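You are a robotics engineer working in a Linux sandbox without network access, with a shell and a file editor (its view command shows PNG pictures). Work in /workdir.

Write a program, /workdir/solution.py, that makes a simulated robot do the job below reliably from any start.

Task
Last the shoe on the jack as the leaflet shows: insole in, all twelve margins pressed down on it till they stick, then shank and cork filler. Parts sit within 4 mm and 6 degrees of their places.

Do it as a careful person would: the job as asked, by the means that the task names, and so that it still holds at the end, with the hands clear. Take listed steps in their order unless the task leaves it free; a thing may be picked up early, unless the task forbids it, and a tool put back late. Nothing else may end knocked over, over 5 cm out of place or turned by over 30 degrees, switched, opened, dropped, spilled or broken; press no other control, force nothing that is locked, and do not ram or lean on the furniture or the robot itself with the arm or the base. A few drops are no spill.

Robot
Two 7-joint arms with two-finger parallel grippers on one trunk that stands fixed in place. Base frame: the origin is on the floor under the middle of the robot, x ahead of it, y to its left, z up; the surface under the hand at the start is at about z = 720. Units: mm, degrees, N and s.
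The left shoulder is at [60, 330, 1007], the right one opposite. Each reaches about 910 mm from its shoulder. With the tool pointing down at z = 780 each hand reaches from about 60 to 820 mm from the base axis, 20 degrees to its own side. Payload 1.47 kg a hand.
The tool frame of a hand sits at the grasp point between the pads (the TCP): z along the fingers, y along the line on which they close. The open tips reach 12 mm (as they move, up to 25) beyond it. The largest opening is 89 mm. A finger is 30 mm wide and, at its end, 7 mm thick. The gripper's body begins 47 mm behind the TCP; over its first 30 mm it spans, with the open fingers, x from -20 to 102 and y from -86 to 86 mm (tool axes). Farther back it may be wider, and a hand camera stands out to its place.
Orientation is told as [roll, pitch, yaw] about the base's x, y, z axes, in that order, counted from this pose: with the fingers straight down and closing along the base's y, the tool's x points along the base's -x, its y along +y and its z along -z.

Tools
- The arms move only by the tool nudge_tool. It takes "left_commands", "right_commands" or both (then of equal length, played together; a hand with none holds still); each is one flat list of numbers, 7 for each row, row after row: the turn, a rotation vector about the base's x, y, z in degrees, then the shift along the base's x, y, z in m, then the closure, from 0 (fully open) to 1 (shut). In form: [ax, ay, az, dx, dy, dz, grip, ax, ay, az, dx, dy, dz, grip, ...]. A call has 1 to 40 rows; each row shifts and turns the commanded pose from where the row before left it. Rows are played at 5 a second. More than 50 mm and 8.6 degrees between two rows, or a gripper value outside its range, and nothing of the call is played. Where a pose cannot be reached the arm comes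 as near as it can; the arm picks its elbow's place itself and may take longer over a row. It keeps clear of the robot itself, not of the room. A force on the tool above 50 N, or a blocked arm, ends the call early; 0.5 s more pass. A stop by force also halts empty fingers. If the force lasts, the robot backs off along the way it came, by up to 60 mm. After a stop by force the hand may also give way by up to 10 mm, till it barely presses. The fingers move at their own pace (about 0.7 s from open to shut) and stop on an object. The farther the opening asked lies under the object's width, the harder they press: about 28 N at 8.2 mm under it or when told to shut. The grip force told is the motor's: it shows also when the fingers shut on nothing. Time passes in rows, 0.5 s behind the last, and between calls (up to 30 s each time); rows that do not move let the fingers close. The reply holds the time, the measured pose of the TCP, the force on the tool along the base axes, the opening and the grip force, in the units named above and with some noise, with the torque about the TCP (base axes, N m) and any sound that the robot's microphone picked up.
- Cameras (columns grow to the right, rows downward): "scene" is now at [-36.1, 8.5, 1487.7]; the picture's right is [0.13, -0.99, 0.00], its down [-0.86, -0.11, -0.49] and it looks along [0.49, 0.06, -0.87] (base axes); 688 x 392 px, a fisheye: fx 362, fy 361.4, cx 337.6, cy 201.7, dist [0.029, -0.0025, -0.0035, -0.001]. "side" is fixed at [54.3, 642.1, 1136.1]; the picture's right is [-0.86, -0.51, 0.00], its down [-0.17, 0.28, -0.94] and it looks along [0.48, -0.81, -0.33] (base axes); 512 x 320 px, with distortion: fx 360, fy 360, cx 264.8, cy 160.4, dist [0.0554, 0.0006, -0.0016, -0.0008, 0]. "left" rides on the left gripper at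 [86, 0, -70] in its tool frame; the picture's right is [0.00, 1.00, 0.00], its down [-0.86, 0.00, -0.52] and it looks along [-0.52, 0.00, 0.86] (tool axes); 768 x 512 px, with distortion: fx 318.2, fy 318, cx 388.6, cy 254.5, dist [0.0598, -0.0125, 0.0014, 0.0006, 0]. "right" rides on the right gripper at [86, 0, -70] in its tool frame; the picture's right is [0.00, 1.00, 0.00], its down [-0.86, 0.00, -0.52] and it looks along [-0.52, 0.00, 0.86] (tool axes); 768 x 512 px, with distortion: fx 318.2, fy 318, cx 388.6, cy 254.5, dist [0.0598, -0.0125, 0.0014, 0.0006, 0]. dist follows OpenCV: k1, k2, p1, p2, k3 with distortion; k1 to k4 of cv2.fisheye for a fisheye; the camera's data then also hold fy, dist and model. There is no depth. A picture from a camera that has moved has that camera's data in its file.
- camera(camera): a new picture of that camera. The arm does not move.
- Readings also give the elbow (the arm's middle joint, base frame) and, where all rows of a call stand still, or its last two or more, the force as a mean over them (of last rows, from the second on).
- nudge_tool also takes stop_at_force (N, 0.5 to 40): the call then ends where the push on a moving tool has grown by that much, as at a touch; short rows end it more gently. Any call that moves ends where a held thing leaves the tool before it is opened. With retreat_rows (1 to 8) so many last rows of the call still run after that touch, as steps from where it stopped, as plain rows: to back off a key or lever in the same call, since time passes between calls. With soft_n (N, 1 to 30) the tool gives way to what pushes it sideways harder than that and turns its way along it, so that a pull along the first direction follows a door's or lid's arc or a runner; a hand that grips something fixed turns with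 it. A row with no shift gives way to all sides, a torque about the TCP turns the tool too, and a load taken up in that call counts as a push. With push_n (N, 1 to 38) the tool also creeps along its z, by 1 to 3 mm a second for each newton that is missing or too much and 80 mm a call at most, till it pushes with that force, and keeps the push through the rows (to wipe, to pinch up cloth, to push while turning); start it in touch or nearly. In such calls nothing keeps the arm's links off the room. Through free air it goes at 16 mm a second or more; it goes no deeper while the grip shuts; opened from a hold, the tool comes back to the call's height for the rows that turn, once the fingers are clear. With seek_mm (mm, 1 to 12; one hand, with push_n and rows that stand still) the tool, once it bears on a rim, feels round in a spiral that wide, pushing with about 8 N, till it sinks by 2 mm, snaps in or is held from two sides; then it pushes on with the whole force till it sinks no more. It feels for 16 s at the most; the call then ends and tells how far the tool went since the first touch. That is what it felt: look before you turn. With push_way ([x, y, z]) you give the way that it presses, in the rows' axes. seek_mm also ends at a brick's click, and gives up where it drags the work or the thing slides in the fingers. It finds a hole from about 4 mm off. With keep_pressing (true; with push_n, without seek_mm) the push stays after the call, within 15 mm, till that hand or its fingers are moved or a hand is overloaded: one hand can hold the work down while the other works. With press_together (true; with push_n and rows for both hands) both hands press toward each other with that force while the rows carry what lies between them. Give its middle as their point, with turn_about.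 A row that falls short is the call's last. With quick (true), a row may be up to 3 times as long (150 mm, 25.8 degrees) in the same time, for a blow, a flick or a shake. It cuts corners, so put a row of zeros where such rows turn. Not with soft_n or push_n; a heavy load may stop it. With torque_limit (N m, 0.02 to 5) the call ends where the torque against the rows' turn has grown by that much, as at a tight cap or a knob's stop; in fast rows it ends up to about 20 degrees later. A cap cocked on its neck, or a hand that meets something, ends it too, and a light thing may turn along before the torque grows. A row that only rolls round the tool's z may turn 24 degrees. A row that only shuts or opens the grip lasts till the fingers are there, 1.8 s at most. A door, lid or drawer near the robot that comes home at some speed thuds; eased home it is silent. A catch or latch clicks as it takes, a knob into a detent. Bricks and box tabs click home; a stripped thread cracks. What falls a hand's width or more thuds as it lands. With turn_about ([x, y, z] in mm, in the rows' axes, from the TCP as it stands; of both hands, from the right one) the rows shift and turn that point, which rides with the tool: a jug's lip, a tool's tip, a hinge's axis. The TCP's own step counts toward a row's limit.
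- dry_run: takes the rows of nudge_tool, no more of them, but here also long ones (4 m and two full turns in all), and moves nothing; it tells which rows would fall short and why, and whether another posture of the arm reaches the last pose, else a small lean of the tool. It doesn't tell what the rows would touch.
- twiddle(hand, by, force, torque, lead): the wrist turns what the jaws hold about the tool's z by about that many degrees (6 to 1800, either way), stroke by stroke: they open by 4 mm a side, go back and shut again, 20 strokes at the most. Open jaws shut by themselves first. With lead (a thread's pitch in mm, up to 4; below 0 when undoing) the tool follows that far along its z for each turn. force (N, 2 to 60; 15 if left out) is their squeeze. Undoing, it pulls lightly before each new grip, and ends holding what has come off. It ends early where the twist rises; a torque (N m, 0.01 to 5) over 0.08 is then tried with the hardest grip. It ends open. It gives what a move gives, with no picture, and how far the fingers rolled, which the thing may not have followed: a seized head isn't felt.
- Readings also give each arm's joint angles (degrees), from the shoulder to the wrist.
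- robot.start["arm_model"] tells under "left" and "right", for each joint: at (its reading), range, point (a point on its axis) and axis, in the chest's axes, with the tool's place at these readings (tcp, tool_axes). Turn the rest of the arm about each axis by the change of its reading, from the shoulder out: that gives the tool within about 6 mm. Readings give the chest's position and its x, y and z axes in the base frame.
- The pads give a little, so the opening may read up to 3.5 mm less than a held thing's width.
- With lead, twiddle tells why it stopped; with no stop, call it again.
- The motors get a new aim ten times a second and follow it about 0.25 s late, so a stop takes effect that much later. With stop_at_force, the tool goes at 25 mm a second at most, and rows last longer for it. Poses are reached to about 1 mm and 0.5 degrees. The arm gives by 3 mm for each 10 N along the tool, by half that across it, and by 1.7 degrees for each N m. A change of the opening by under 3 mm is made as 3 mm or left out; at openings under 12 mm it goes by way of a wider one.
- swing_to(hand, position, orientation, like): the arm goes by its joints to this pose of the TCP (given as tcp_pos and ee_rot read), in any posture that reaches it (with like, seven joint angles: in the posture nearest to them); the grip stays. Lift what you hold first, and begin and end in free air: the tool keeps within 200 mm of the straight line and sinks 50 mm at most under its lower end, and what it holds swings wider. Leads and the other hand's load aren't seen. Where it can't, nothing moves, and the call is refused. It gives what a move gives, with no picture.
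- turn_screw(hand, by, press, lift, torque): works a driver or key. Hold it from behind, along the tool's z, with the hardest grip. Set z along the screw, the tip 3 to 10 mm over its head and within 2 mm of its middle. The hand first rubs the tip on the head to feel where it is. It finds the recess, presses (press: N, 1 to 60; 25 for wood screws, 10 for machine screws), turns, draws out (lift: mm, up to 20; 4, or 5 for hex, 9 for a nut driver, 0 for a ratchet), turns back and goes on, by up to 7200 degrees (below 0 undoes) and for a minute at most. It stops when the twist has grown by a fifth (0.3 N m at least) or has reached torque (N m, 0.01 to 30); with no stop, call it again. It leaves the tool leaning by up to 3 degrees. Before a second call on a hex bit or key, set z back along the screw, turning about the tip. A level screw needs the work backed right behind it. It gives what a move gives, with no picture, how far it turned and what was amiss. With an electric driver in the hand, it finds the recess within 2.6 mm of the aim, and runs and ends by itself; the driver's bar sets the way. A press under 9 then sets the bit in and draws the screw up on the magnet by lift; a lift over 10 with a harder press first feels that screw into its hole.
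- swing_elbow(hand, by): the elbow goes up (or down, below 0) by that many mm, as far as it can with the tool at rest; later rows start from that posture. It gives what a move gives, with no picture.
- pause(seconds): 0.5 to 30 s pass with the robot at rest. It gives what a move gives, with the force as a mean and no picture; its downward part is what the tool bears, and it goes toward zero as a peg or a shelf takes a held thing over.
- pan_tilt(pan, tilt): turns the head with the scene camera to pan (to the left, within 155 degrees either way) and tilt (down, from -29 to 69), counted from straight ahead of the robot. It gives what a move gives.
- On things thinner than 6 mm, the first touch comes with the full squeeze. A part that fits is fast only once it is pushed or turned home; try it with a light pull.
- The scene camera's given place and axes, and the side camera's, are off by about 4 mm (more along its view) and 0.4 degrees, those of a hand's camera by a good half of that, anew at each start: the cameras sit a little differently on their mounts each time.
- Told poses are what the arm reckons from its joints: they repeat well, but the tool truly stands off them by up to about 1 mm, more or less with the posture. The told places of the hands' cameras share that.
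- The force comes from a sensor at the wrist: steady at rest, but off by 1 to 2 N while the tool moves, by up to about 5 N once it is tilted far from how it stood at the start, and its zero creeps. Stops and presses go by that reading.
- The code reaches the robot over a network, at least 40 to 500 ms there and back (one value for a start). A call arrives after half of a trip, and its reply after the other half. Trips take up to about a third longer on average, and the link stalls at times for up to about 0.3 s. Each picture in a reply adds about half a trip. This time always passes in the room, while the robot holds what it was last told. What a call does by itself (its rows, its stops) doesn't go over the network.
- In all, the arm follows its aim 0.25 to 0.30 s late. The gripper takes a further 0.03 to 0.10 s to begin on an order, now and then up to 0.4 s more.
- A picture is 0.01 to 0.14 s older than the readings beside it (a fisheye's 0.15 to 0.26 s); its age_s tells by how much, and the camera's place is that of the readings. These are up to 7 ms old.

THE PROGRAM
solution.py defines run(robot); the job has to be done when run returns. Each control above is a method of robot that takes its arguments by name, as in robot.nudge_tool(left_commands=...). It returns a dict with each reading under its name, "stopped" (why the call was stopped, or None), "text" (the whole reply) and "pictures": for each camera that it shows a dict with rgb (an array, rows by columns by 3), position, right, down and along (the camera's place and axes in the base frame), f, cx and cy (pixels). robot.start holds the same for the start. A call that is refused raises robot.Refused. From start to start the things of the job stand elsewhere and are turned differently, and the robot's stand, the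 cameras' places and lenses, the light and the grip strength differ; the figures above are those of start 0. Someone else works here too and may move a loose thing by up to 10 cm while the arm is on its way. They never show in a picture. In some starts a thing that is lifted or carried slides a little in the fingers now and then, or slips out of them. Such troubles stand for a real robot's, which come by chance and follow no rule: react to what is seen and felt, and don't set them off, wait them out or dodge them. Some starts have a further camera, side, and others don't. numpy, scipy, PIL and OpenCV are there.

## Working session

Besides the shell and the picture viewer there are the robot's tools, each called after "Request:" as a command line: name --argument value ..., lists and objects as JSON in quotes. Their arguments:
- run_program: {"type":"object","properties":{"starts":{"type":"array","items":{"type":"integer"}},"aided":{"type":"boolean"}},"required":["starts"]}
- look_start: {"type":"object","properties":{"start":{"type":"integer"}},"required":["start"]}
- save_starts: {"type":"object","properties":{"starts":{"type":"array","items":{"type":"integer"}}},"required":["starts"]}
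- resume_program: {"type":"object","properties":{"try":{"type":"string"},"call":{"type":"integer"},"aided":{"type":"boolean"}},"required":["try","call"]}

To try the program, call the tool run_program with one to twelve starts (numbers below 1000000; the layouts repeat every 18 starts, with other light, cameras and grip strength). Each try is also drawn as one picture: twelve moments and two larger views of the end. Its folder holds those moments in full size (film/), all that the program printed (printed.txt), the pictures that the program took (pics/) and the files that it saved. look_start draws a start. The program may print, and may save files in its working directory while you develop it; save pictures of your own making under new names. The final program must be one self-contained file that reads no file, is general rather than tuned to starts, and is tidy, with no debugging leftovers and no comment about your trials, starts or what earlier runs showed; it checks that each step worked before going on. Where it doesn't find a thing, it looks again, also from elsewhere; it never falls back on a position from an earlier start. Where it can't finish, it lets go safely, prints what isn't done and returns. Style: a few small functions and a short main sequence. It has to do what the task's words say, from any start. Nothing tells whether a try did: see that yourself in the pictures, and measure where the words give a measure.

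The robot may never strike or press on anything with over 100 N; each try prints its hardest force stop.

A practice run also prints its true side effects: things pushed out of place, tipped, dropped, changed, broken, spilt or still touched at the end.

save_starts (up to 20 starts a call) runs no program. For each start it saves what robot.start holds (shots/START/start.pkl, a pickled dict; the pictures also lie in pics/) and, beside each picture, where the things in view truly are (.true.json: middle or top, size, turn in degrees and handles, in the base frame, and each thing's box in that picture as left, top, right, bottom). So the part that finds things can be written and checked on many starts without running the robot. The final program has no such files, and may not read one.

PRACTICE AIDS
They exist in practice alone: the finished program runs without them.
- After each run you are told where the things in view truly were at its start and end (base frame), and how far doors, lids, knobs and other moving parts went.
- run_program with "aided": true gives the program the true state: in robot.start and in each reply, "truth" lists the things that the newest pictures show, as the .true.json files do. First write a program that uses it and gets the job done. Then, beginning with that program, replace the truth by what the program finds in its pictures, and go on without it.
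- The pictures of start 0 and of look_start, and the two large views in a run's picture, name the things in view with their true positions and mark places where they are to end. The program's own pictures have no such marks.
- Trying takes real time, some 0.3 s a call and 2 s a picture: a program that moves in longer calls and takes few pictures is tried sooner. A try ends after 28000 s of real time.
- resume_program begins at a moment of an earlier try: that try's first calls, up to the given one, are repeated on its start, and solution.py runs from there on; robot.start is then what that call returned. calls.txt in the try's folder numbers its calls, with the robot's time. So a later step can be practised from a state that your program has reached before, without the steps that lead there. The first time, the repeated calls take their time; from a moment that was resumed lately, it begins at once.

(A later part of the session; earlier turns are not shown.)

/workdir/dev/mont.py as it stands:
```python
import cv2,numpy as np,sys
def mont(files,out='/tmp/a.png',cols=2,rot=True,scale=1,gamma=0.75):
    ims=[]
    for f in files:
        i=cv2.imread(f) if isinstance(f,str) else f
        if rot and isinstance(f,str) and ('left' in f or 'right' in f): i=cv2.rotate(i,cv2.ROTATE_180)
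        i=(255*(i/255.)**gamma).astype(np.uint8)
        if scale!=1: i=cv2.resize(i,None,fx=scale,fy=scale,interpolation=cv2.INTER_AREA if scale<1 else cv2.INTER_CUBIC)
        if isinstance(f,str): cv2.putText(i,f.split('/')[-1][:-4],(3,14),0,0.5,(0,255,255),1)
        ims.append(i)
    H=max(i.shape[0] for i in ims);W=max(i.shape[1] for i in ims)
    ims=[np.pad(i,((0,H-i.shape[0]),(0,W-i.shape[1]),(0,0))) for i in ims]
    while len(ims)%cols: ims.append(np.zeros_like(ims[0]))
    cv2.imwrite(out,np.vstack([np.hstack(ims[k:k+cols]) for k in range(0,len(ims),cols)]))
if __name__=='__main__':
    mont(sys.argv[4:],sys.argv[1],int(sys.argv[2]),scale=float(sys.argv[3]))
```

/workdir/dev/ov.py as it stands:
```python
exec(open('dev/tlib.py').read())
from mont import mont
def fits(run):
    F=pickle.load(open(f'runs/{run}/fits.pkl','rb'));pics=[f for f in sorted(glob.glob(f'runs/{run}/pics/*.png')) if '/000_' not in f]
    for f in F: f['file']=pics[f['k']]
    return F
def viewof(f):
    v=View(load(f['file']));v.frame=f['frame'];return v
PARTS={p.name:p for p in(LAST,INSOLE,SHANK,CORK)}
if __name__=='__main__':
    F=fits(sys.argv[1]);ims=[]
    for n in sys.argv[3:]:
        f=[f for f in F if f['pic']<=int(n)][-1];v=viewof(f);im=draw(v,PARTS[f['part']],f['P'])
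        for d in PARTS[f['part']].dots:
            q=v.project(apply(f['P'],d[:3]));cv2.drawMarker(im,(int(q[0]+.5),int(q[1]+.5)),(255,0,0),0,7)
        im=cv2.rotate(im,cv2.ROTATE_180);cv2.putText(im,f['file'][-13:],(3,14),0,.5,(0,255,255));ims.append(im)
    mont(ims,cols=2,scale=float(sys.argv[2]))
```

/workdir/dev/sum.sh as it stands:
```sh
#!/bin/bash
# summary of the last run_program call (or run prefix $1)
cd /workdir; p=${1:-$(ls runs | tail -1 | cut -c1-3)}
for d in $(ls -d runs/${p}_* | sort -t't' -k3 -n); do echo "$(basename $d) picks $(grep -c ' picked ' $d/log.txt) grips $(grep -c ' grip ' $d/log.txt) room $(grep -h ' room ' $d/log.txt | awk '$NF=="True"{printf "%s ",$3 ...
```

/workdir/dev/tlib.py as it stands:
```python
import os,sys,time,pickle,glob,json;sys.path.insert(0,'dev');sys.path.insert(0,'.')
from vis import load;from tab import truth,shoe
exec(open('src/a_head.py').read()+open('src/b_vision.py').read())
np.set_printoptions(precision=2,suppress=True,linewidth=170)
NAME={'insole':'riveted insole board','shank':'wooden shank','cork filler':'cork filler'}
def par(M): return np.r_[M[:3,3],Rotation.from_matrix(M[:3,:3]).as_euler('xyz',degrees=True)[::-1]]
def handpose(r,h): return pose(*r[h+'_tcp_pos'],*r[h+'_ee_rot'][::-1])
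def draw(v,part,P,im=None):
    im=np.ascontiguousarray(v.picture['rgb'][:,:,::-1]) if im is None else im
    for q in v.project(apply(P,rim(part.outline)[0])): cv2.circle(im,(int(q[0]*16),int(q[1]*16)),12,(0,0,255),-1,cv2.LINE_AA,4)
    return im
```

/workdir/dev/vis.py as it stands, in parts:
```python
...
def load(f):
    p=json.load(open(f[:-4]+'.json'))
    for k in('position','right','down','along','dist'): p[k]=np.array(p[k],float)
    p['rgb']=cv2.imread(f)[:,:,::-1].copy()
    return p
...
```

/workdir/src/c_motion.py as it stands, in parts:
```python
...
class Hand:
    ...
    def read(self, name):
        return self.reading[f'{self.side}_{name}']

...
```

Request:
run_program --starts '[1008,2017,3027,4040,5055,6046]'

```text
start 1008: the program ran to its end; ended at 396 s after 214 calls; force stops 0; side effects: none; picture: runs/022_start1008/film.png
truly, at the start (base frame, mm): riveted insole board middle [416.0, 131.0, 754.0], turned -17.0 degrees; wooden shank middle [392.0, -185.0, 752.0], turned 19.0 degrees; cork filler middle [531.0, -137.0, 752.0], turned 19.0 degrees; jack shoe inner quarter margin middle [379.0, 9.0, 847.0], turned to 102.0 degrees (shut 0.0, open 102.0); jack shoe inner heel corner margin middle [334.0, 6.0, 847.0], turned to 102.0 degrees (shut 0.0, open 102.0); jack shoe inner waist margin middle [443.0, 8.0, 848.0], turned to 102.0 degrees (shut 0.0, open 102.0); jack shoe heel back margin middle [316.0, -25.0, 847.0], turned to 102.0 degrees (shut 0.0, open 102.0); jack shoe inner ball margin middle [512.0, 22.0, 849.0], turned to 102.0 degrees (shut 0.0, open 102.0); jack shoe outer heel corner margin middle [334.0, -55.0, 847.0], turned to 102.0 degrees (shut 0.0, open 102.0); jack shoe outer quarter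 margin middle [378.0, -61.0, 846.0], turned to 102.0 degrees (shut 0.0, open 102.0); jack shoe outer waist margin middle [443.0, -65.0, 847.0], turned to 102.0 degrees (shut 0.0, open 102.0); jack shoe inner toe margin middle [575.0, 14.0, 847.0], turned to 102.0 degrees (shut 0.0, open 102.0); jack shoe outer ball margin middle [514.0, -74.0, 848.0], turned to 102.0 degrees (shut 0.0, open 102.0); insole rest middle [416.0, 131.0, 735.0], turned -17.0 degrees; jack shoe outer toe margin middle [575.0, -58.0, 847.0], turned to 102.0 degrees (shut 0.0, open 102.0); jack shoe toe tip margin middle [608.0, -22.0, 846.0], turned to 102.0 degrees (shut 0.0, open 102.0)
truly, at the end (base frame, mm): riveted insole board middle [464.0, -24.0, 838.0], turned 1.0 degrees; wooden shank middle [426.0, -26.0, 839.0], turned 0.0 degrees; cork filler middle [536.0, -27.0, 839.0], turned 0.0 degrees; jack shoe outer quarter margin middle [379.0, -48.0, 839.0], turned to 0.5 degrees (shut 0.0, open 102.0); jack shoe outer heel corner margin middle [341.0, -43.0, 839.0], turned to 0.5 degrees (shut 0.0, open 102.0); jack shoe outer waist margin middle [444.0, -52.0, 839.0], turned to 0.5 degrees (shut 0.0, open 102.0); jack shoe heel back margin middle [330.0, -25.0, 839.0], turned to 0.5 degrees (shut 0.0, open 102.0); filler rest middle [470.0, -169.0, 735.0], turned 22.0 degrees; insole rest middle [416.0, 131.0, 735.0], turned -17.0 degrees; jack shoe inner heel corner margin middle [341.0, -7.0, 839.0], turned to 0.5 degrees (shut 0.0, open 102.0); jack shoe outer ball margin middle [514.0, -59.0, 839.0], turned to 0.5 degrees (shut 0.0, open 102.0); jack shoe inner quarter margin middle [378.0, -4.0, 839.0], turned to 0.5 degrees (shut 0.0, open 102.0); jack shoe inner waist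 margin middle [444.0, -7.0, 839.0], turned to 0.5 degrees (shut 0.0, open 102.0); lasted black shoe middle [565.0, 590.0, 786.0], turned -90.0 degrees; jack shoe outer toe margin middle [570.0, -47.0, 839.0], turned to 0.5 degrees (shut 0.0, open 102.0); jack shoe inner ball margin middle [515.0, 7.0, 839.0], turned to 0.5 degrees (shut 0.0, open 102.0)
truly, parts that move: jack shoe inner quarter margin turns from 0 (shut) to 102 (open) degrees: 102 at the start, -0 to 102 on the way, 0.5 at the end; jack shoe inner heel corner margin turns from 0 (shut) to 102 (open) degrees: 102 at the start, -0 to 102 on the way, 0.5 at the end; jack shoe inner waist margin turns from 0 (shut) to 102 (open) degrees: 102 at the start, -0 to 108.5 on the way, 0.5 at the end; jack shoe heel back margin turns from 0 (shut) to 102 (open) degrees: 102 at the start, -0 to 102 on the way, 0.5 at the end; jack shoe inner ball margin turns from 0 (shut) to 102 (open) degrees: 102 at the start, -0 to 102 on the way, 0.5 at the end; jack shoe outer heel corner margin turns from 0 (shut) to 102 (open) degrees: 102 at the start, -0 to 102 on the way, 0.5 at the end; jack shoe outer quarter margin turns from 0 (shut) to 102 (open) degrees: 102 at the start, -0 to 102 on the way, 0.5 at the end; jack shoe outer waist margin turns from 0 (shut) to 102 (open) degrees: 102 at the start, -0 to 108.3 on the way, 0.5 at the end
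[]

start 2017: the program ran to its end; ended at 317 s after 201 calls; force stops 0; side effects: none; picture: runs/022_start2017/film.png
truly, at the start (base frame, mm): riveted insole board middle [428.0, 123.0, 754.0], turned 16.0 degrees; wooden shank middle [321.0, -200.0, 752.0], turned 16.0 degrees; cork filler middle [463.0, -161.0, 752.0], turned 16.0 degrees; jack shoe inner ball margin middle [462.0, 22.0, 849.0], turned to 102.0 degrees (shut 0.0, open 102.0); jack shoe inner waist margin middle [393.0, 8.0, 848.0], turned to 102.0 degrees (shut 0.0, open 102.0); jack shoe inner toe margin middle [525.0, 14.0, 847.0], turned to 102.0 degrees (shut 0.0, open 102.0); jack shoe toe tip margin middle [558.0, -22.0, 846.0], turned to 102.0 degrees (shut 0.0, open 102.0); jack shoe inner quarter margin middle [329.0, 9.0, 847.0], turned to 102.0 degrees (shut 0.0, open 102.0); jack shoe outer ball margin middle [464.0, -74.0, 848.0], turned to 102.0 degrees (shut 0.0, open 102.0); jack shoe outer toe margin middle [525.0, -58.0, 847.0], turned to 102.0 degrees (shut 0.0, open 102.0); jack shoe outer waist margin middle [393.0, -65.0, 847.0], turned to 102.0 degrees (shut 0.0, open 102.0); jack shoe inner heel corner margin middle [284.0, 6.0, 847.0], turned to 102.0 degrees (shut 0.0, open 102.0); jack shoe outer quarter margin middle [328.0, -61.0, 846.0], turned to 102.0 degrees (shut 0.0, open 102.0); jack shoe heel back margin middle [266.0, -25.0, 847.0], turned to 102.0 degrees (shut 0.0, open 102.0); jack shoe outer heel corner margin middle [284.0, -55.0, 847.0], turned to 102.0 degrees (shut 0.0, open 102.0); insole rest middle [428.0, 123.0, 735.0], turned 16.0 degrees
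truly, at the end (base frame, mm): riveted insole board middle [414.0, -25.0, 838.0], turned 1.0 degrees; wooden shank middle [377.0, -27.0, 839.0], turned 1.0 degrees; cork filler middle [485.0, -27.0, 839.0], turned 0.0 degrees; jack shoe outer quarter margin middle [329.0, -48.0, 839.0], turned to 0.5 degrees (shut 0.0, open 102.0); filler rest middle [398.0, -178.0, 735.0], turned 16.0 degrees; jack shoe outer waist margin middle [394.0, -52.0, 839.0], turned to 0.5 degrees (shut 0.0, open 102.0); jack shoe outer heel corner margin middle [291.0, -43.0, 839.0], turned to 0.6 degrees (shut 0.0, open 102.0); jack shoe outer ball margin middle [464.0, -59.0, 839.0], turned to 0.5 degrees (shut 0.0, open 102.0); jack shoe heel back margin middle [280.0, -25.0, 839.0], turned to 0.5 degrees (shut 0.0, open 102.0); lasted black shoe middle [515.0, 590.0, 786.0], turned -90.0 degrees; jack shoe inner heel corner margin middle [291.0, -7.0, 839.0], turned to 0.5 degrees (shut 0.0, open 102.0); jack shoe inner quarter margin middle [328.0, -4.0, 839.0], turned to 0.5 degrees (shut 0.0, open 102.0); insole rest middle [428.0, 123.0, 735.0], turned 16.0 degrees; jack shoe inner waist margin middle [394.0, -7.0, 839.0], turned to 0.5 degrees (shut 0.0, open 102.0); jack shoe outer toe margin middle [520.0, -47.0, 839.0], turned to 0.5 degrees (shut 0.0, open 102.0); jack shoe inner ball margin middle [465.0, 7.0, 839.0], turned to 0.5 degrees (shut 0.0, open 102.0)
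truly, parts that move: jack shoe inner ball margin turns from 0 (shut) to 102 (open) degrees: 102 at the start, -0 to 102 on the way, 0.5 at the end; jack shoe inner waist margin turns from 0 (shut) to 102 (open) degrees: 102 at the start, -0 to 108.4 on the way, 0.5 at the end; jack shoe inner toe margin turns from 0 (shut) to 102 (open) degrees: 102 at the start, -0 to 102 on the way, 0.5 at the end; jack shoe toe tip margin turns from 0 (shut) to 102 (open) degrees: 102 at the start, -0 to 102.1 on the way, 0.5 at the end; jack shoe inner quarter margin turns from 0 (shut) to 102 (open) degrees: 102 at the start, -0 to 102 on the way, 0.5 at the end; jack shoe outer ball margin turns from 0 (shut) to 102 (open) degrees: 102 at the start, -0 to 102 on the way, 0.5 at the end; jack shoe outer toe margin turns from 0 (shut) to 102 (open) degrees: 102 at the start, -0 to 102 on the way, 0.5 at the end; jack shoe outer waist margin turns from 0 (shut) to 102 (open) degrees: 102 at the start, -0 to 105.9 on the way, 0.5 at the end
[]

start 3027: the program ran to its end; ended at 286 s after 176 calls; force stops 0; side effects: none; picture: runs/022_start3027/film.png
truly, at the start (base frame, mm): riveted insole board middle [388.0, 123.0, 754.0], turned -12.0 degrees; wooden shank middle [390.0, -208.0, 752.0], turned -20.0 degrees; cork filler middle [527.0, -260.0, 752.0], turned -20.0 degrees; jack shoe inner waist margin middle [393.0, -42.0, 848.0], turned to 102.0 degrees (shut 0.0, open 102.0); jack shoe inner ball margin middle [462.0, -28.0, 849.0], turned to 102.0 degrees (shut 0.0, open 102.0); jack shoe inner quarter margin middle [329.0, -41.0, 847.0], turned to 102.0 degrees (shut 0.0, open 102.0); jack shoe inner heel corner margin middle [284.0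, -44.0, 847.0], turned to 102.0 degrees (shut 0.0, open 102.0); jack shoe outer waist margin middle [393.0, -115.0, 847.0], turned to 102.0 degrees (shut 0.0, open 102.0); jack shoe inner toe margin middle [525.0, -36.0, 847.0], turned to 102.0 degrees (shut 0.0, open 102.0); jack shoe outer quarter margin middle [329.0, -111.0, 846.0], turned to 102.0 degrees (shut 0.0, open 102.0); jack shoe heel back margin middle [266.0, -75.0, 847.0], turned to 102.0 degrees (shut 0.0, open 102.0); jack shoe outer ball margin middle [464.0, -124.0, 848.0], turned to 102.0 degrees (shut 0.0, open 102.0); jack shoe outer heel corner margin middle [284.0, -105.0, 847.0], turned to 102.0 degrees (shut 0.0, open 102.0); jack shoe outer toe margin middle [525.0, -108.0, 847.0], turned to 102.0 degrees (shut 0.0, open 102.0); jack shoe toe tip margin middle [558.0, -72.0, 846.0], turned to 102.0 degrees (shut 0.0, open 102.0); insole rest middle [388.0, 124.0, 735.0], turned -12.0 degrees
truly, at the end (base frame, mm): riveted insole board middle [412.0, -74.0, 838.0], turned 0.0 degrees; wooden shank middle [376.0, -76.0, 839.0], turned 0.0 degrees; cork filler middle [484.0, -77.0, 839.0], turned 0.0 degrees; jack shoe outer quarter margin middle [329.0, -98.0, 839.0], turned to 0.5 degrees (shut 0.0, open 102.0); jack shoe outer waist margin middle [394.0, -102.0, 839.0], turned to 0.5 degrees (shut 0.0, open 102.0); jack shoe outer heel corner margin middle [291.0, -93.0, 839.0], turned to 0.6 degrees (shut 0.0, open 102.0); jack shoe outer ball margin middle [464.0, -109.0, 839.0], turned to 0.5 degrees (shut 0.0, open 102.0); jack shoe heel back margin middle [280.0, -75.0, 839.0], turned to 0.5 degrees (shut 0.0, open 102.0); jack shoe inner heel corner margin middle [291.0, -57.0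, 839.0], turned to 0.5 degrees (shut 0.0, open 102.0); jack shoe inner quarter margin middle [328.0, -54.0, 839.0], turned to 0.6 degrees (shut 0.0, open 102.0); filler rest middle [464.0, -236.0, 735.0], turned -20.0 degrees; jack shoe inner waist margin middle [394.0, -57.0, 839.0], turned to 0.5 degrees (shut 0.0, open 102.0); lasted black shoe middle [515.0, 540.0, 786.0], turned -90.0 degrees; jack shoe outer toe margin middle [520.0, -97.0, 839.0], turned to 0.5 degrees (shut 0.0, open 102.0); jack shoe inner ball margin middle [465.0, -43.0, 839.0], turned to 0.5 degrees (shut 0.0, open 102.0); insole rest middle [388.0, 124.0, 735.0], turned -12.0 degrees
truly, parts that move: jack shoe inner waist margin turns from 0 (shut) to 102 (open) degrees: 102 at the start, -0 to 117.8 on the way, 0.5 at the end; jack shoe inner ball margin turns from 0 (shut) to 102 (open) degrees: 102 at the start, -0 to 102.2 on the way, 0.5 at the end; jack shoe inner quarter margin turns from 0 (shut) to 102 (open) degrees: 102 at the start, -0 to 102 on the way, 0.6 at the end; jack shoe inner heel corner margin turns from 0 (shut) to 102 (open) degrees: 102 at the start, -0 to 102 on the way, 0.5 at the end; jack shoe outer waist margin turns from 0 (shut) to 102 (open) degrees: 102 at the start, -0 to 115.2 on the way, 0.5 at the end; jack shoe inner toe margin turns from 0 (shut) to 102 (open) degrees: 102 at the start, -0 to 102.1 on the way, 0.5 at the end; jack shoe outer quarter margin turns from 0 (shut) to 102 (open) degrees: 102 at the start, -0 to 102 on the way, 0.5 at the end; jack shoe heel back margin turns from 0 (shut) to 102 (open) degrees: 102 at the start, -0 to 102 on the way, 0.5 at the end
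[]

start 4040: the program ran to its end; ended at 307 s after 176 calls; force stops 0; side effects: none; picture: runs/022_start4040/film.png
truly, at the start (base frame, mm): riveted insole board middle [458.0, 168.0, 754.0], turned -10.0 degrees; wooden shank middle [414.0, -150.0, 752.0], turned -25.0 degrees; cork filler middle [547.0, -213.0, 752.0], turned -25.0 degrees; jack shoe inner waist margin middle [493.0, 8.0, 848.0], turned to 102.0 degrees (shut 0.0, open 102.0); jack shoe inner ball margin middle [562.0, 22.0, 849.0], turned to 102.0 degrees (shut 0.0, open 102.0); jack shoe inner quarter margin middle [429.0, 9.0, 847.0], turned to 102.0 degrees (shut 0.0, open 102.0); jack shoe inner heel corner margin middle [384.0, 6.0, 847.0], turned to 102.0 degrees (shut 0.0, open 102.0); jack shoe inner toe margin middle [625.0, 14.0, 847.0], turned to 102.0 degrees (shut 0.0, open 102.0); jack shoe outer waist margin middle [493.0, -65.0, 847.0], turned to 102.0 degrees (shut 0.0, open 102.0); jack shoe outer quarter margin middle [428.0, -61.0, 846.0], turned to 102.0 degrees (shut 0.0, open 102.0); jack shoe heel back margin middle [366.0, -25.0, 847.0], turned to 102.0 degrees (shut 0.0, open 102.0); jack shoe outer heel corner margin middle [384.0, -55.0, 847.0], turned to 102.0 degrees (shut 0.0, open 102.0); jack shoe outer ball margin middle [564.0, -74.0, 848.0], turned to 102.0 degrees (shut 0.0, open 102.0); jack shoe outer toe margin middle [625.0, -58.0, 847.0], turned to 102.0 degrees (shut 0.0, open 102.0); jack shoe toe tip margin middle [658.0, -22.0, 846.0], turned to 102.0 degrees (shut 0.0, open 102.0); filler rest middle [486.0, -184.0, 735.0], turned -25.0 degrees
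truly, at the end (base frame, mm): riveted insole board middle [514.0, -25.0, 838.0], turned 0.0 degrees; wooden shank middle [477.0, -26.0, 839.0], turned 0.0 degrees; cork filler middle [586.0, -27.0, 839.0], turned 0.0 degrees; jack shoe outer heel corner margin middle [391.0, -43.0, 839.0], turned to 0.6 degrees (shut 0.0, open 102.0); jack shoe outer quarter margin middle [429.0, -48.0, 839.0], turned to 0.5 degrees (shut 0.0, open 102.0); insole rest middle [458.0, 169.0, 735.0], turned -10.0 degrees; jack shoe heel back margin middle [380.0, -25.0, 839.0], turned to 0.5 degrees (shut 0.0, open 102.0); filler rest middle [486.0, -184.0, 735.0], turned -25.0 degrees; jack shoe outer waist margin middle [494.0, -52.0, 839.0], turned to 0.5 degrees (shut 0.0, open 102.0); jack shoe inner heel corner margin middle [391.0, -7.0, 839.0], turned to 0.5 degrees (shut 0.0, open 102.0); jack shoe inner quarter margin middle [428.0, -4.0, 839.0], turned to 0.5 degrees (shut 0.0, open 102.0); jack shoe outer ball margin middle [564.0, -59.0, 839.0], turned to 0.5 degrees (shut 0.0, open 102.0); jack shoe inner waist margin middle [494.0, -7.0, 839.0], turned to 0.5 degrees (shut 0.0, open 102.0)
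truly, parts that move: jack shoe inner waist margin turns from 0 (shut) to 102 (open) degrees: 102 at the start, -0 to 116.1 on the way, 0.5 at the end; jack shoe inner ball margin turns from 0 (shut) to 102 (open) degrees: 102 at the start, -0 to 102 on the way, 0.5 at the end; jack shoe inner quarter margin turns from 0 (shut) to 102 (open) degrees: 102 at the start, -0 to 102 on the way, 0.5 at the end; jack shoe inner heel corner margin turns from 0 (shut) to 102 (open) degrees: 102 at the start, -0 to 102 on the way, 0.5 at the end; jack shoe inner toe margin turns from 0 (shut) to 102 (open) degrees: 102 at the start, -0 to 102.7 on the way, 0.5 at the end; jack shoe outer waist margin turns from 0 (shut) to 102 (open) degrees: 102 at the start, -0 to 115.6 on the way, 0.5 at the end; jack shoe outer quarter margin turns from 0 (shut) to 102 (open) degrees: 102 at the start, -0 to 102 on the way, 0.5 at the end; jack shoe heel back margin turns from 0 (shut) to 102 (open) degrees: 102 at the start, -0 to 102 on the way, 0.5 at the end
[]

start 5055: the program ran to its end; ended at 315 s after 185 calls; force stops 0; side effects: none; picture: runs/022_start5055/film.png
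truly, at the start (base frame, mm): riveted insole board middle [417.0, 132.0, 754.0], turned 7.0 degrees; wooden shank middle [397.0, -172.0, 752.0], turned -16.0 degrees; cork filler middle [538.0, -214.0, 752.0], turned -16.0 degrees; jack shoe inner quarter margin middle [379.0, -41.0, 847.0], turned to 102.0 degrees (shut 0.0, open 102.0); jack shoe inner waist margin middle [443.0, -42.0, 848.0], turned to 102.0 degrees (shut 0.0, open 102.0); jack shoe inner heel corner margin middle [334.0, -44.0, 847.0], turned to 102.0 degrees (shut 0.0, open 102.0); jack shoe outer waist margin middle [443.0, -115.0, 847.0], turned to 102.0 degrees (shut 0.0, open 102.0); jack shoe outer quarter margin middle [379.0, -111.0, 846.0], turned to 102.0 degrees (shut 0.0, open 102.0); jack shoe inner ball margin middle [512.0, -28.0, 849.0], turned to 102.0 degrees (shut 0.0, open 102.0); jack shoe heel back margin middle [316.0, -75.0, 847.0], turned to 102.0 degrees (shut 0.0, open 102.0); jack shoe outer heel corner margin middle [334.0, -105.0, 847.0], turned to 102.0 degrees (shut 0.0, open 102.0); jack shoe outer ball margin middle [514.0, -124.0, 848.0], turned to 102.0 degrees (shut 0.0, open 102.0); jack shoe inner toe margin middle [575.0, -36.0, 847.0], turned to 102.0 degrees (shut 0.0, open 102.0); jack shoe outer toe margin middle [575.0, -108.0, 847.0], turned to 102.0 degrees (shut 0.0, open 102.0); jack shoe toe tip margin middle [608.0, -72.0, 846.0], turned to 102.0 degrees (shut 0.0, open 102.0); insole rest middle [417.0, 132.0, 735.0], turned 7.0 degrees
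truly, at the end (base frame, mm): riveted insole board middle [462.0, -76.0, 838.0], turned 0.0 degrees; wooden shank middle [425.0, -77.0, 839.0], turned 0.0 degrees; cork filler middle [534.0, -77.0, 839.0], turned 0.0 degrees; jack shoe outer quarter margin middle [379.0, -98.0, 839.0], turned to 0.6 degrees (shut 0.0, open 102.0); jack shoe outer heel corner margin middle [341.0, -93.0, 839.0], turned to 0.5 degrees (shut 0.0, open 102.0); jack shoe outer waist margin middle [444.0, -102.0, 839.0], turned to 0.5 degrees (shut 0.0, open 102.0); jack shoe heel back margin middle [330.0, -75.0, 839.0], turned to 0.5 degrees (shut 0.0, open 102.0); jack shoe inner heel corner margin middle [341.0, -57.0, 839.0], turned to 0.5 degrees (shut 0.0, open 102.0); jack shoe inner quarter margin middle [378.0, -54.0, 839.0], turned to 0.5 degrees (shut 0.0, open 102.0); jack shoe outer ball margin middle [514.0, -109.0, 839.0], turned to 0.6 degrees (shut 0.0, open 102.0); jack shoe inner waist margin middle [444.0, -57.0, 839.0], turned to 0.5 degrees (shut 0.0, open 102.0); filler rest middle [474.0, -194.0, 735.0], turned -16.0 degrees; insole rest middle [417.0, 132.0, 735.0], turned 7.0 degrees; lasted black shoe middle [565.0, 540.0, 786.0], turned -90.0 degrees; jack shoe outer toe margin middle [570.0, -97.0, 839.0], turned to 0.5 degrees (shut 0.0, open 102.0); jack shoe inner ball margin middle [515.0, -43.0, 839.0], turned to 0.5 degrees (shut 0.0, open 102.0)
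truly, parts that move: jack shoe inner quarter margin turns from 0 (shut) to 102 (open) degrees: 102 at the start, -0 to 102 on the way, 0.5 at the end; jack shoe inner waist margin turns from 0 (shut) to 102 (open) degrees: 102 at the start, -0 to 109.7 on the way, 0.5 at the end; jack shoe inner heel corner margin turns from 0 (shut) to 102 (open) degrees: 102 at the start, -0 to 102 on the way, 0.5 at the end; jack shoe outer waist margin turns from 0 (shut) to 102 (open) degrees: 102 at the start, -0 to 104.8 on the way, 0.5 at the end; jack shoe outer quarter margin turns from 0 (shut) to 102 (open) degrees: 102 at the start, -0 to 102 on the way, 0.6 at the end; jack shoe inner ball margin turns from 0 (shut) to 102 (open) degrees: 102 at the start, -0 to 102 on the way, 0.5 at the end; jack shoe heel back margin turns from 0 (shut) to 102 (open) degrees: 102 at the start, -0 to 102 on the way, 0.5 at the end; jack shoe outer heel corner margin turns from 0 (shut) to 102 (open) degrees: 102 at the start, -0 to 102 on the way, 0.5 at the end
[]

start 6046: the program ran to its end; ended at 333 s after 176 calls; force stops 0; side effects: none; picture: runs/022_start6046/film.png
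truly, at the start (base frame, mm): riveted insole board middle [516.0, 160.0, 754.0], turned 16.0 degrees; wooden shank middle [429.0, -146.0, 752.0], turned -24.0 degrees; cork filler middle [563.0, -206.0, 752.0], turned -24.0 degrees; jack shoe inner quarter margin middle [429.0, 9.0, 847.0], turned to 102.0 degrees (shut 0.0, open 102.0); jack shoe inner waist margin middle [493.0, 8.0, 848.0], turned to 102.0 degrees (shut 0.0, open 102.0); jack shoe inner heel corner margin middle [384.0, 6.0, 847.0], turned to 102.0 degrees (shut 0.0, open 102.0); jack shoe inner ball margin middle [562.0, 22.0, 849.0], turned to 102.0 degrees (shut 0.0, open 102.0); jack shoe heel back margin middle [366.0, -25.0, 847.0], turned to 102.0 degrees (shut 0.0, open 102.0); jack shoe outer quarter margin middle [428.0, -61.0, 846.0], turned to 102.0 degrees (shut 0.0, open 102.0); jack shoe outer heel corner margin middle [384.0, -55.0, 847.0], turned to 102.0 degrees (shut 0.0, open 102.0); jack shoe outer waist margin middle [493.0, -65.0, 847.0], turned to 102.0 degrees (shut 0.0, open 102.0); jack shoe inner toe margin middle [625.0, 14.0, 847.0], turned to 102.0 degrees (shut 0.0, open 102.0); jack shoe outer ball margin middle [564.0, -74.0, 848.0], turned to 102.0 degrees (shut 0.0, open 102.0); insole rest middle [516.0, 161.0, 735.0], turned 16.0 degrees; jack shoe outer toe margin middle [625.0, -58.0, 847.0], turned to 102.0 degrees (shut 0.0, open 102.0); jack shoe toe tip margin middle [658.0, -22.0, 846.0], turned to 102.0 degrees (shut 0.0, open 102.0)
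truly, at the end (base frame, mm): riveted insole board middle [513.0, -25.0, 838.0], turned 0.0 degrees; wooden shank middle [475.0, -27.0, 839.0], turned 0.0 degrees; cork filler middle [585.0, -27.0, 839.0], turned 0.0 degrees; jack shoe outer heel corner margin middle [391.0, -43.0, 839.0], turned to 0.5 degrees (shut 0.0, open 102.0); jack shoe outer quarter margin middle [429.0, -48.0, 839.0], turned to 0.6 degrees (shut 0.0, open 102.0); jack shoe heel back margin middle [380.0, -25.0, 839.0], turned to 0.5 degrees (shut 0.0, open 102.0); jack shoe outer waist margin middle [494.0, -52.0, 839.0], turned to 0.5 degrees (shut 0.0, open 102.0); filler rest middle [502.0, -179.0, 735.0], turned -24.0 degrees; jack shoe inner heel corner margin middle [391.0, -7.0, 839.0], turned to 0.5 degrees (shut 0.0, open 102.0); jack shoe inner quarter margin middle [428.0, -4.0, 839.0], turned to 0.6 degrees (shut 0.0, open 102.0); insole rest middle [516.0, 161.0, 735.0], turned 16.0 degrees; jack shoe outer ball margin middle [564.0, -59.0, 839.0], turned to 0.5 degrees (shut 0.0, open 102.0); jack shoe inner waist margin middle [494.0, -7.0, 839.0], turned to 0.5 degrees (shut 0.0, open 102.0)
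truly, parts that move: jack shoe inner quarter margin turns from 0 (shut) to 102 (open) degrees: 102 at the start, -0 to 102 on the way, 0.6 at the end; jack shoe inner waist margin turns from 0 (shut) to 102 (open) degrees: 102 at the start, -0 to 112.4 on the way, 0.5 at the end; jack shoe inner heel corner margin turns from 0 (shut) to 102 (open) degrees: 102 at the start, -0 to 102 on the way, 0.5 at the end; jack shoe inner ball margin turns from 0 (shut) to 102 (open) degrees: 102 at the start, -0 to 102 on the way, 0.5 at the end; jack shoe heel back margin turns from 0 (shut) to 102 (open) degrees: 102 at the start, -0 to 102 on the way, 0.5 at the end; jack shoe outer quarter margin turns from 0 (shut) to 102 (open) degrees: 102 at the start, -0 to 102 on the way, 0.6 at the end; jack shoe outer heel corner margin turns from 0 (shut) to 102 (open) degrees: 102 at the start, -0 to 102 on the way, 0.5 at the end; jack shoe outer waist margin turns from 0 (shut) to 102 (open) degrees: 102 at the start, -0 to 116.3 on the way, 0.5 at the end
[]
```

```bash
cd /workdir; bash dev/sum.sh; cat > dev/slide.py <<'E'
exec(open('dev/ov.py').read().split("if __name__")[0])
for run in sorted(glob.glob(f'runs/{sys.argv[1]}_*')):
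    F=pickle.load(open(run+'/fits.pkl','rb'));o={}
    for f in F:
        if f['part']!='last' and not f['rivets'] and f['args'] and f['args'][0]==(3,3,2,3,2,2):
            d=par(np.linalg.inv(f['guess'])@f['P']);seated=f['part']=='insole' and 825<f['P'][2,3]<842
            if (np.linalg.norm(d[:3])>3.2 or abs(d[3:5]).max()>2.5 or f['share']<.55) and not (seated and f['share']>.55 and np.linalg.norm(d[:2])<2): print(run[5:],f['pic'],f['part'],'z%d'%f['P'][2,3],d.round(1),round(f['share'],2))
E
python3 dev/slide.py 022;python3 dev/slide.py 021; grep -h 'rub\|fit shank' runs/022_start1008/log.txt | cut -c1-120 | tail -22
```

```text
022_start1008 picks 3 grips 4 room cork  fix 4 short 0 lost 0  
022_start2017 picks 4 grips 4 room  fix 1 short 0 lost 1  
022_start3027 picks 3 grips 3 room  fix 0 short 0 lost 0  
022_start4040 picks 3 grips 3 room  fix 1 short 0 lost 0  
022_start5055 picks 3 grips 3 room  fix 1 short 0 lost 0  
022_start6046 picks 3 grips 3 room  fix 0 short 0 lost 0  
022_start1008 37 insole z908 [-0.3  0.2  0.6 -0.1 -0.2  0.3] 0.55
022_start2017 143 shank z843 [ 0.4 -0.3  1.9  0.1 -3.  -0.4] 0.92
022_start2017 147 shank z863 [ 0.8 -0.1 -0.6  0.2 -2.5 -1.4] 0.88
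022_start4040 37 insole z909 [-0.3 -0.6  0.  -0.  -0.1  0.1] 0.53
022_start5055 39 insole z870 [-0.  -0.1 -0.  -0.1  0.   0.2] 0.54
022_start6046 37 insole z909 [ 0.5  0.   0.1 -0.1 -0.1  0.4] 0.52
022_start6046 39 insole z869 [-0.1 -0.2  0.   0.   0.1 -0.1] 0.51
022_start6046 131 shank z775 [ 0.4 -0.3  1.1  0.2  0.5 -0.5] 0.53
021_start11 35 insole z773 [ 0.4  0.1 -0.1 -0.2 -0.2 -0.5] 0.55
021_start11 39 insole z870 [-0.3 -0.4  0.4  0.   0.1 -0. ] 0.55
021_start14 35 insole z772 [-0.3 -0.6 -0.1 -0.3 -0.   0.6] 0.5
021_start14 37 insole z908 [-0.1  0.6  0.7  0.  -0.1 -0.3] 0.53
021_start14 39 insole z869 [-0.7 -0.1 -0.5 -0.1  0.1  0.1] 0.52
021_start7 184 cork filler z753 [ 2.   1.7 -2.4 -0.6  0.7  0.9] 0.97
123 fit shank [ 393.1 -185.   754.4   19.     0.6    0.3] share 1.00 
127 fit shank [ 392.7 -185.1  753.8   19.    -0.2   -0.4] share 0.98 
131 fit shank [ 392.8 -186.2  774.    19.1   -0.3   -1. ] share 0.85 
133 fit shank [426.  -27.4 906.    0.4  -0.1  -0.6] share 0.83 
135 fit shank [425.4 -27.4 861.6   0.4   0.6  -0.7] share 0.79 
143 rub [426.3 -27.5 866.4   0.4   0.    0. ] 4 None
146 fit shank [425.9 -26.9 840.5   0.3  -0.3  -0.2] share 0.96 
159 rub [ 462.  -161.3  765.    21.8    0.     0. ] 8 [ -0.1 -14.   -0.    0.    0.    0. ]
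182 rub [535.7 -26.3 866.4   2.5   0.    0. ] 4 None
191 rub [535.7 -24.9 866.4   2.5   0.    0. ] 2.5 [-0.  -2.2 -0.   0.3 -0.   0. ]
200 rub [536.5 -27.7 866.4   2.5   0.    0. ] 2.5 [-1.7  2.7 -0.   0.3 -0.   0. ]
209 rub [534.8 -25.1 866.4   2.5   0.    0. ] 2.5 [ 1.8 -2.5 -0.   0.2 -0.   0. ]
```

```bash
cd /workdir; awk '/rivets/{p=1} p' runs/022_start2017/log.txt | cut -c1-170 | head -40; grep 'fit cork' runs/022_start1008/log.txt | tail -5;  grep -B3 -A3 'rub.* 2.5 ' runs/022_start1008/log.txt | grep ' t ' | cut -c1-120
```

```text
118 rivets [2.  0.3 3.4 0.5 0.  0. ]
120 search shank 754 0.62 [ 319.4 -196.1   16. ]
123 search shank 754 0.64 [ 317.4 -200.1   16. ]
123 fit shank [ 319.  -199.6  753.9   15.7    1.4   -0. ] share 1.00 
124 grip right [ 0.   0.  20.8  0.   0.   0. ]
124 room shank 81.3 slid False
127 fit shank [ 321.1 -200.3  753.9   15.7    0.2   -0.9] share 0.95 
131 fit shank [ 320.9 -201.   774.4   15.7    0.2   -0.9] share 0.86 
131 picked shank w 15.9 [  0.2  -0.4 -21.6  -0.    0.1  -1. ]
133 fit shank [375.8 -27.1 903.1   0.8   0.2  -0.5] share 0.84 
  134 t 208.0 right [376.6, -28.9, 882.7] [1.4, -0.5, 0.3] F [-0.1, 0.1, -0.2] w 7.0 row 11 (right hand): the held thing left the tool; the commanded pose is now the meas
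136 put shank False place [376.2 -27.9 841.4   0.5   0.    0. ]
139 search shank 754 0.62 [392.3 -14.6   4. ]
139 fit shank [387.1 -17.4 785.    4.1  -1.2   0.3] share 0.71 
139 search shank 724 0.56 [396.3 -10.6   8. ]
139 fit shank [394.4 -12.4 741.2   8.4  -0.9  -0.4] share 0.31 
139 search shank 841 0.69 [374.3 -26.6   4. ]
139 fit shank [375.1 -26.3 841.5   3.6  -2.7   1.1] share 1.00 
140 grip right [ 0.   0.  20.8  0.   0.   0. ]
140 room shank -26.4 slid False
143 fit shank [375.6 -26.5 843.5   3.6  -3.   -0.4] share 0.92 
147 fit shank [376.5 -26.5 863.    4.1  -2.9  -1.2] share 0.88 
147 picked shank w 15.9 [  0.8  -0.1 -21.4   0.2  -2.5  -1.4]
149 fit shank [375.3 -27.8 904.4   0.9   0.5  -1.5] share 0.78 
151 fit shank [376.7 -28.3 860.8  -0.1  -0.1  -0.3] share 0.80 
  152 t 234.9 right [377.6, -28.9, 865.0] [3.1, 2.3, 0.3] F [-0.3, 0.4, 0.3] w 15.9 row 20 (right hand): touch 
154 put shank True place [376.2 -27.9 841.4   0.5   0.    0. ]
  157 t 245.2 right [376.9, -27.8, 865.5] [0.3, 0.0, 0.5] F [-0.2, -0.2, 0.0] w 0.0 row 12 (right hand): touch 
  158 t 247.8 right [377.0, -27.8, 865.4] [0.2, 0.0, 0.5] F [-1.6, -1.6, 5.7] w 0.0  
159 rub [376.2 -27.9 866.4   0.4   0.    0. ] 4 None
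162 fit shank [376.9 -27.6 841.1   0.4   0.2  -0.6] share 0.95 
162 settle shank True
162 STATE
164 search cork filler 754 0.78 [ 459.4 -156.1   12. ]
167 search cork filler 754 0.84 [ 459.4 -162.1   16. ]
167 fit cork filler [ 461.  -160.5  754.3   15.9    1.7    0.3] share 1.00 
168 grip right [-7.   0.  18.5  2.6  0.   0. ]
168 room cork filler 21.7 slid False
171 fit cork filler [ 463.4 -160.8  753.6   15.6    0.9    1.4] share 0.97 
175 fit cork filler [ 464.7 -161.1  773.1   15.5    1.     0.2] share 0.95 
174 fit cork filler [538.  -25.8 860.6  -0.1   1.8  -0.2] share 0.84 
185 fit cork filler [535.7 -24.9 840.4  -0.4  -1.    1.3] share 0.97 
194 fit cork filler [536.5 -27.7 840.8  -0.5  -0.7   1.9] share 0.99 
203 fit cork filler [534.8 -25.1 840.8  -0.3  -1.2   1.7] share 0.97 
212 fit cork filler [536.  -27.2 840.7  -0.5  -1.    1.7] share 0.98 
  180 t 333.6 right [535.7, -26.2, 865.5] [0.1, 0.0, 2.6] F [0.2, -0.2, 0.1] w 0.0 row 12 (right hand): touch 
  181 t 336.5 right [536.0, -26.1, 865.4] [0.1, 0.0, 2.6] F [-0.7, -1.5, 3.8] w 0.0  
  188 t 348.4 right [535.8, -24.2, 865.5] [0.2, 0.0, 2.7] F [0.2, 0.0, 0.4] w 0.0 row 12 (right hand): touch 
  189 t 351.3 right [535.9, -24.2, 865.5] [0.1, 0.0, 2.7] F [-0.2, -0.9, 2.6] w 0.0  
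  190 t 353.1 right [536.0, -26.4, 865.3] [0.2, 0.0, 2.7] F [-0.1, 1.1, 2.8] w 0.0  
  197 t 365.4 right [537.2, -27.5, 865.3] [-0.3, 0.0, 2.7] F [0.2, -0.3, 0.4] w 0.0 row 11 (right hand): touch 
  198 t 368.2 right [537.3, -27.5, 865.3] [-0.3, 0.0, 2.7] F [-0.3, -0.8, 2.8] w 0.0  
  199 t 370.2 right [535.0, -24.7, 865.3] [-0.4, 0.0, 3.2] F [0.0, -1.9, 2.7] w 0.0  
  206 t 382.4 right [534.4, -25.1, 865.0] [0.0, 0.2, 2.1] F [0.1, -0.3, 0.4] w 0.0 row 11 (right hand): touch 
  207 t 385.3 right [534.6, -25.2, 865.0] [0.0, 0.1, 2.6] F [-0.2, -0.9, 2.7] w 0.0  
  208 t 387.3 right [536.6, -27.2, 865.3] [0.1, 0.1, 2.6] F [0.8, 0.9, 2.6] w 0.0  
```

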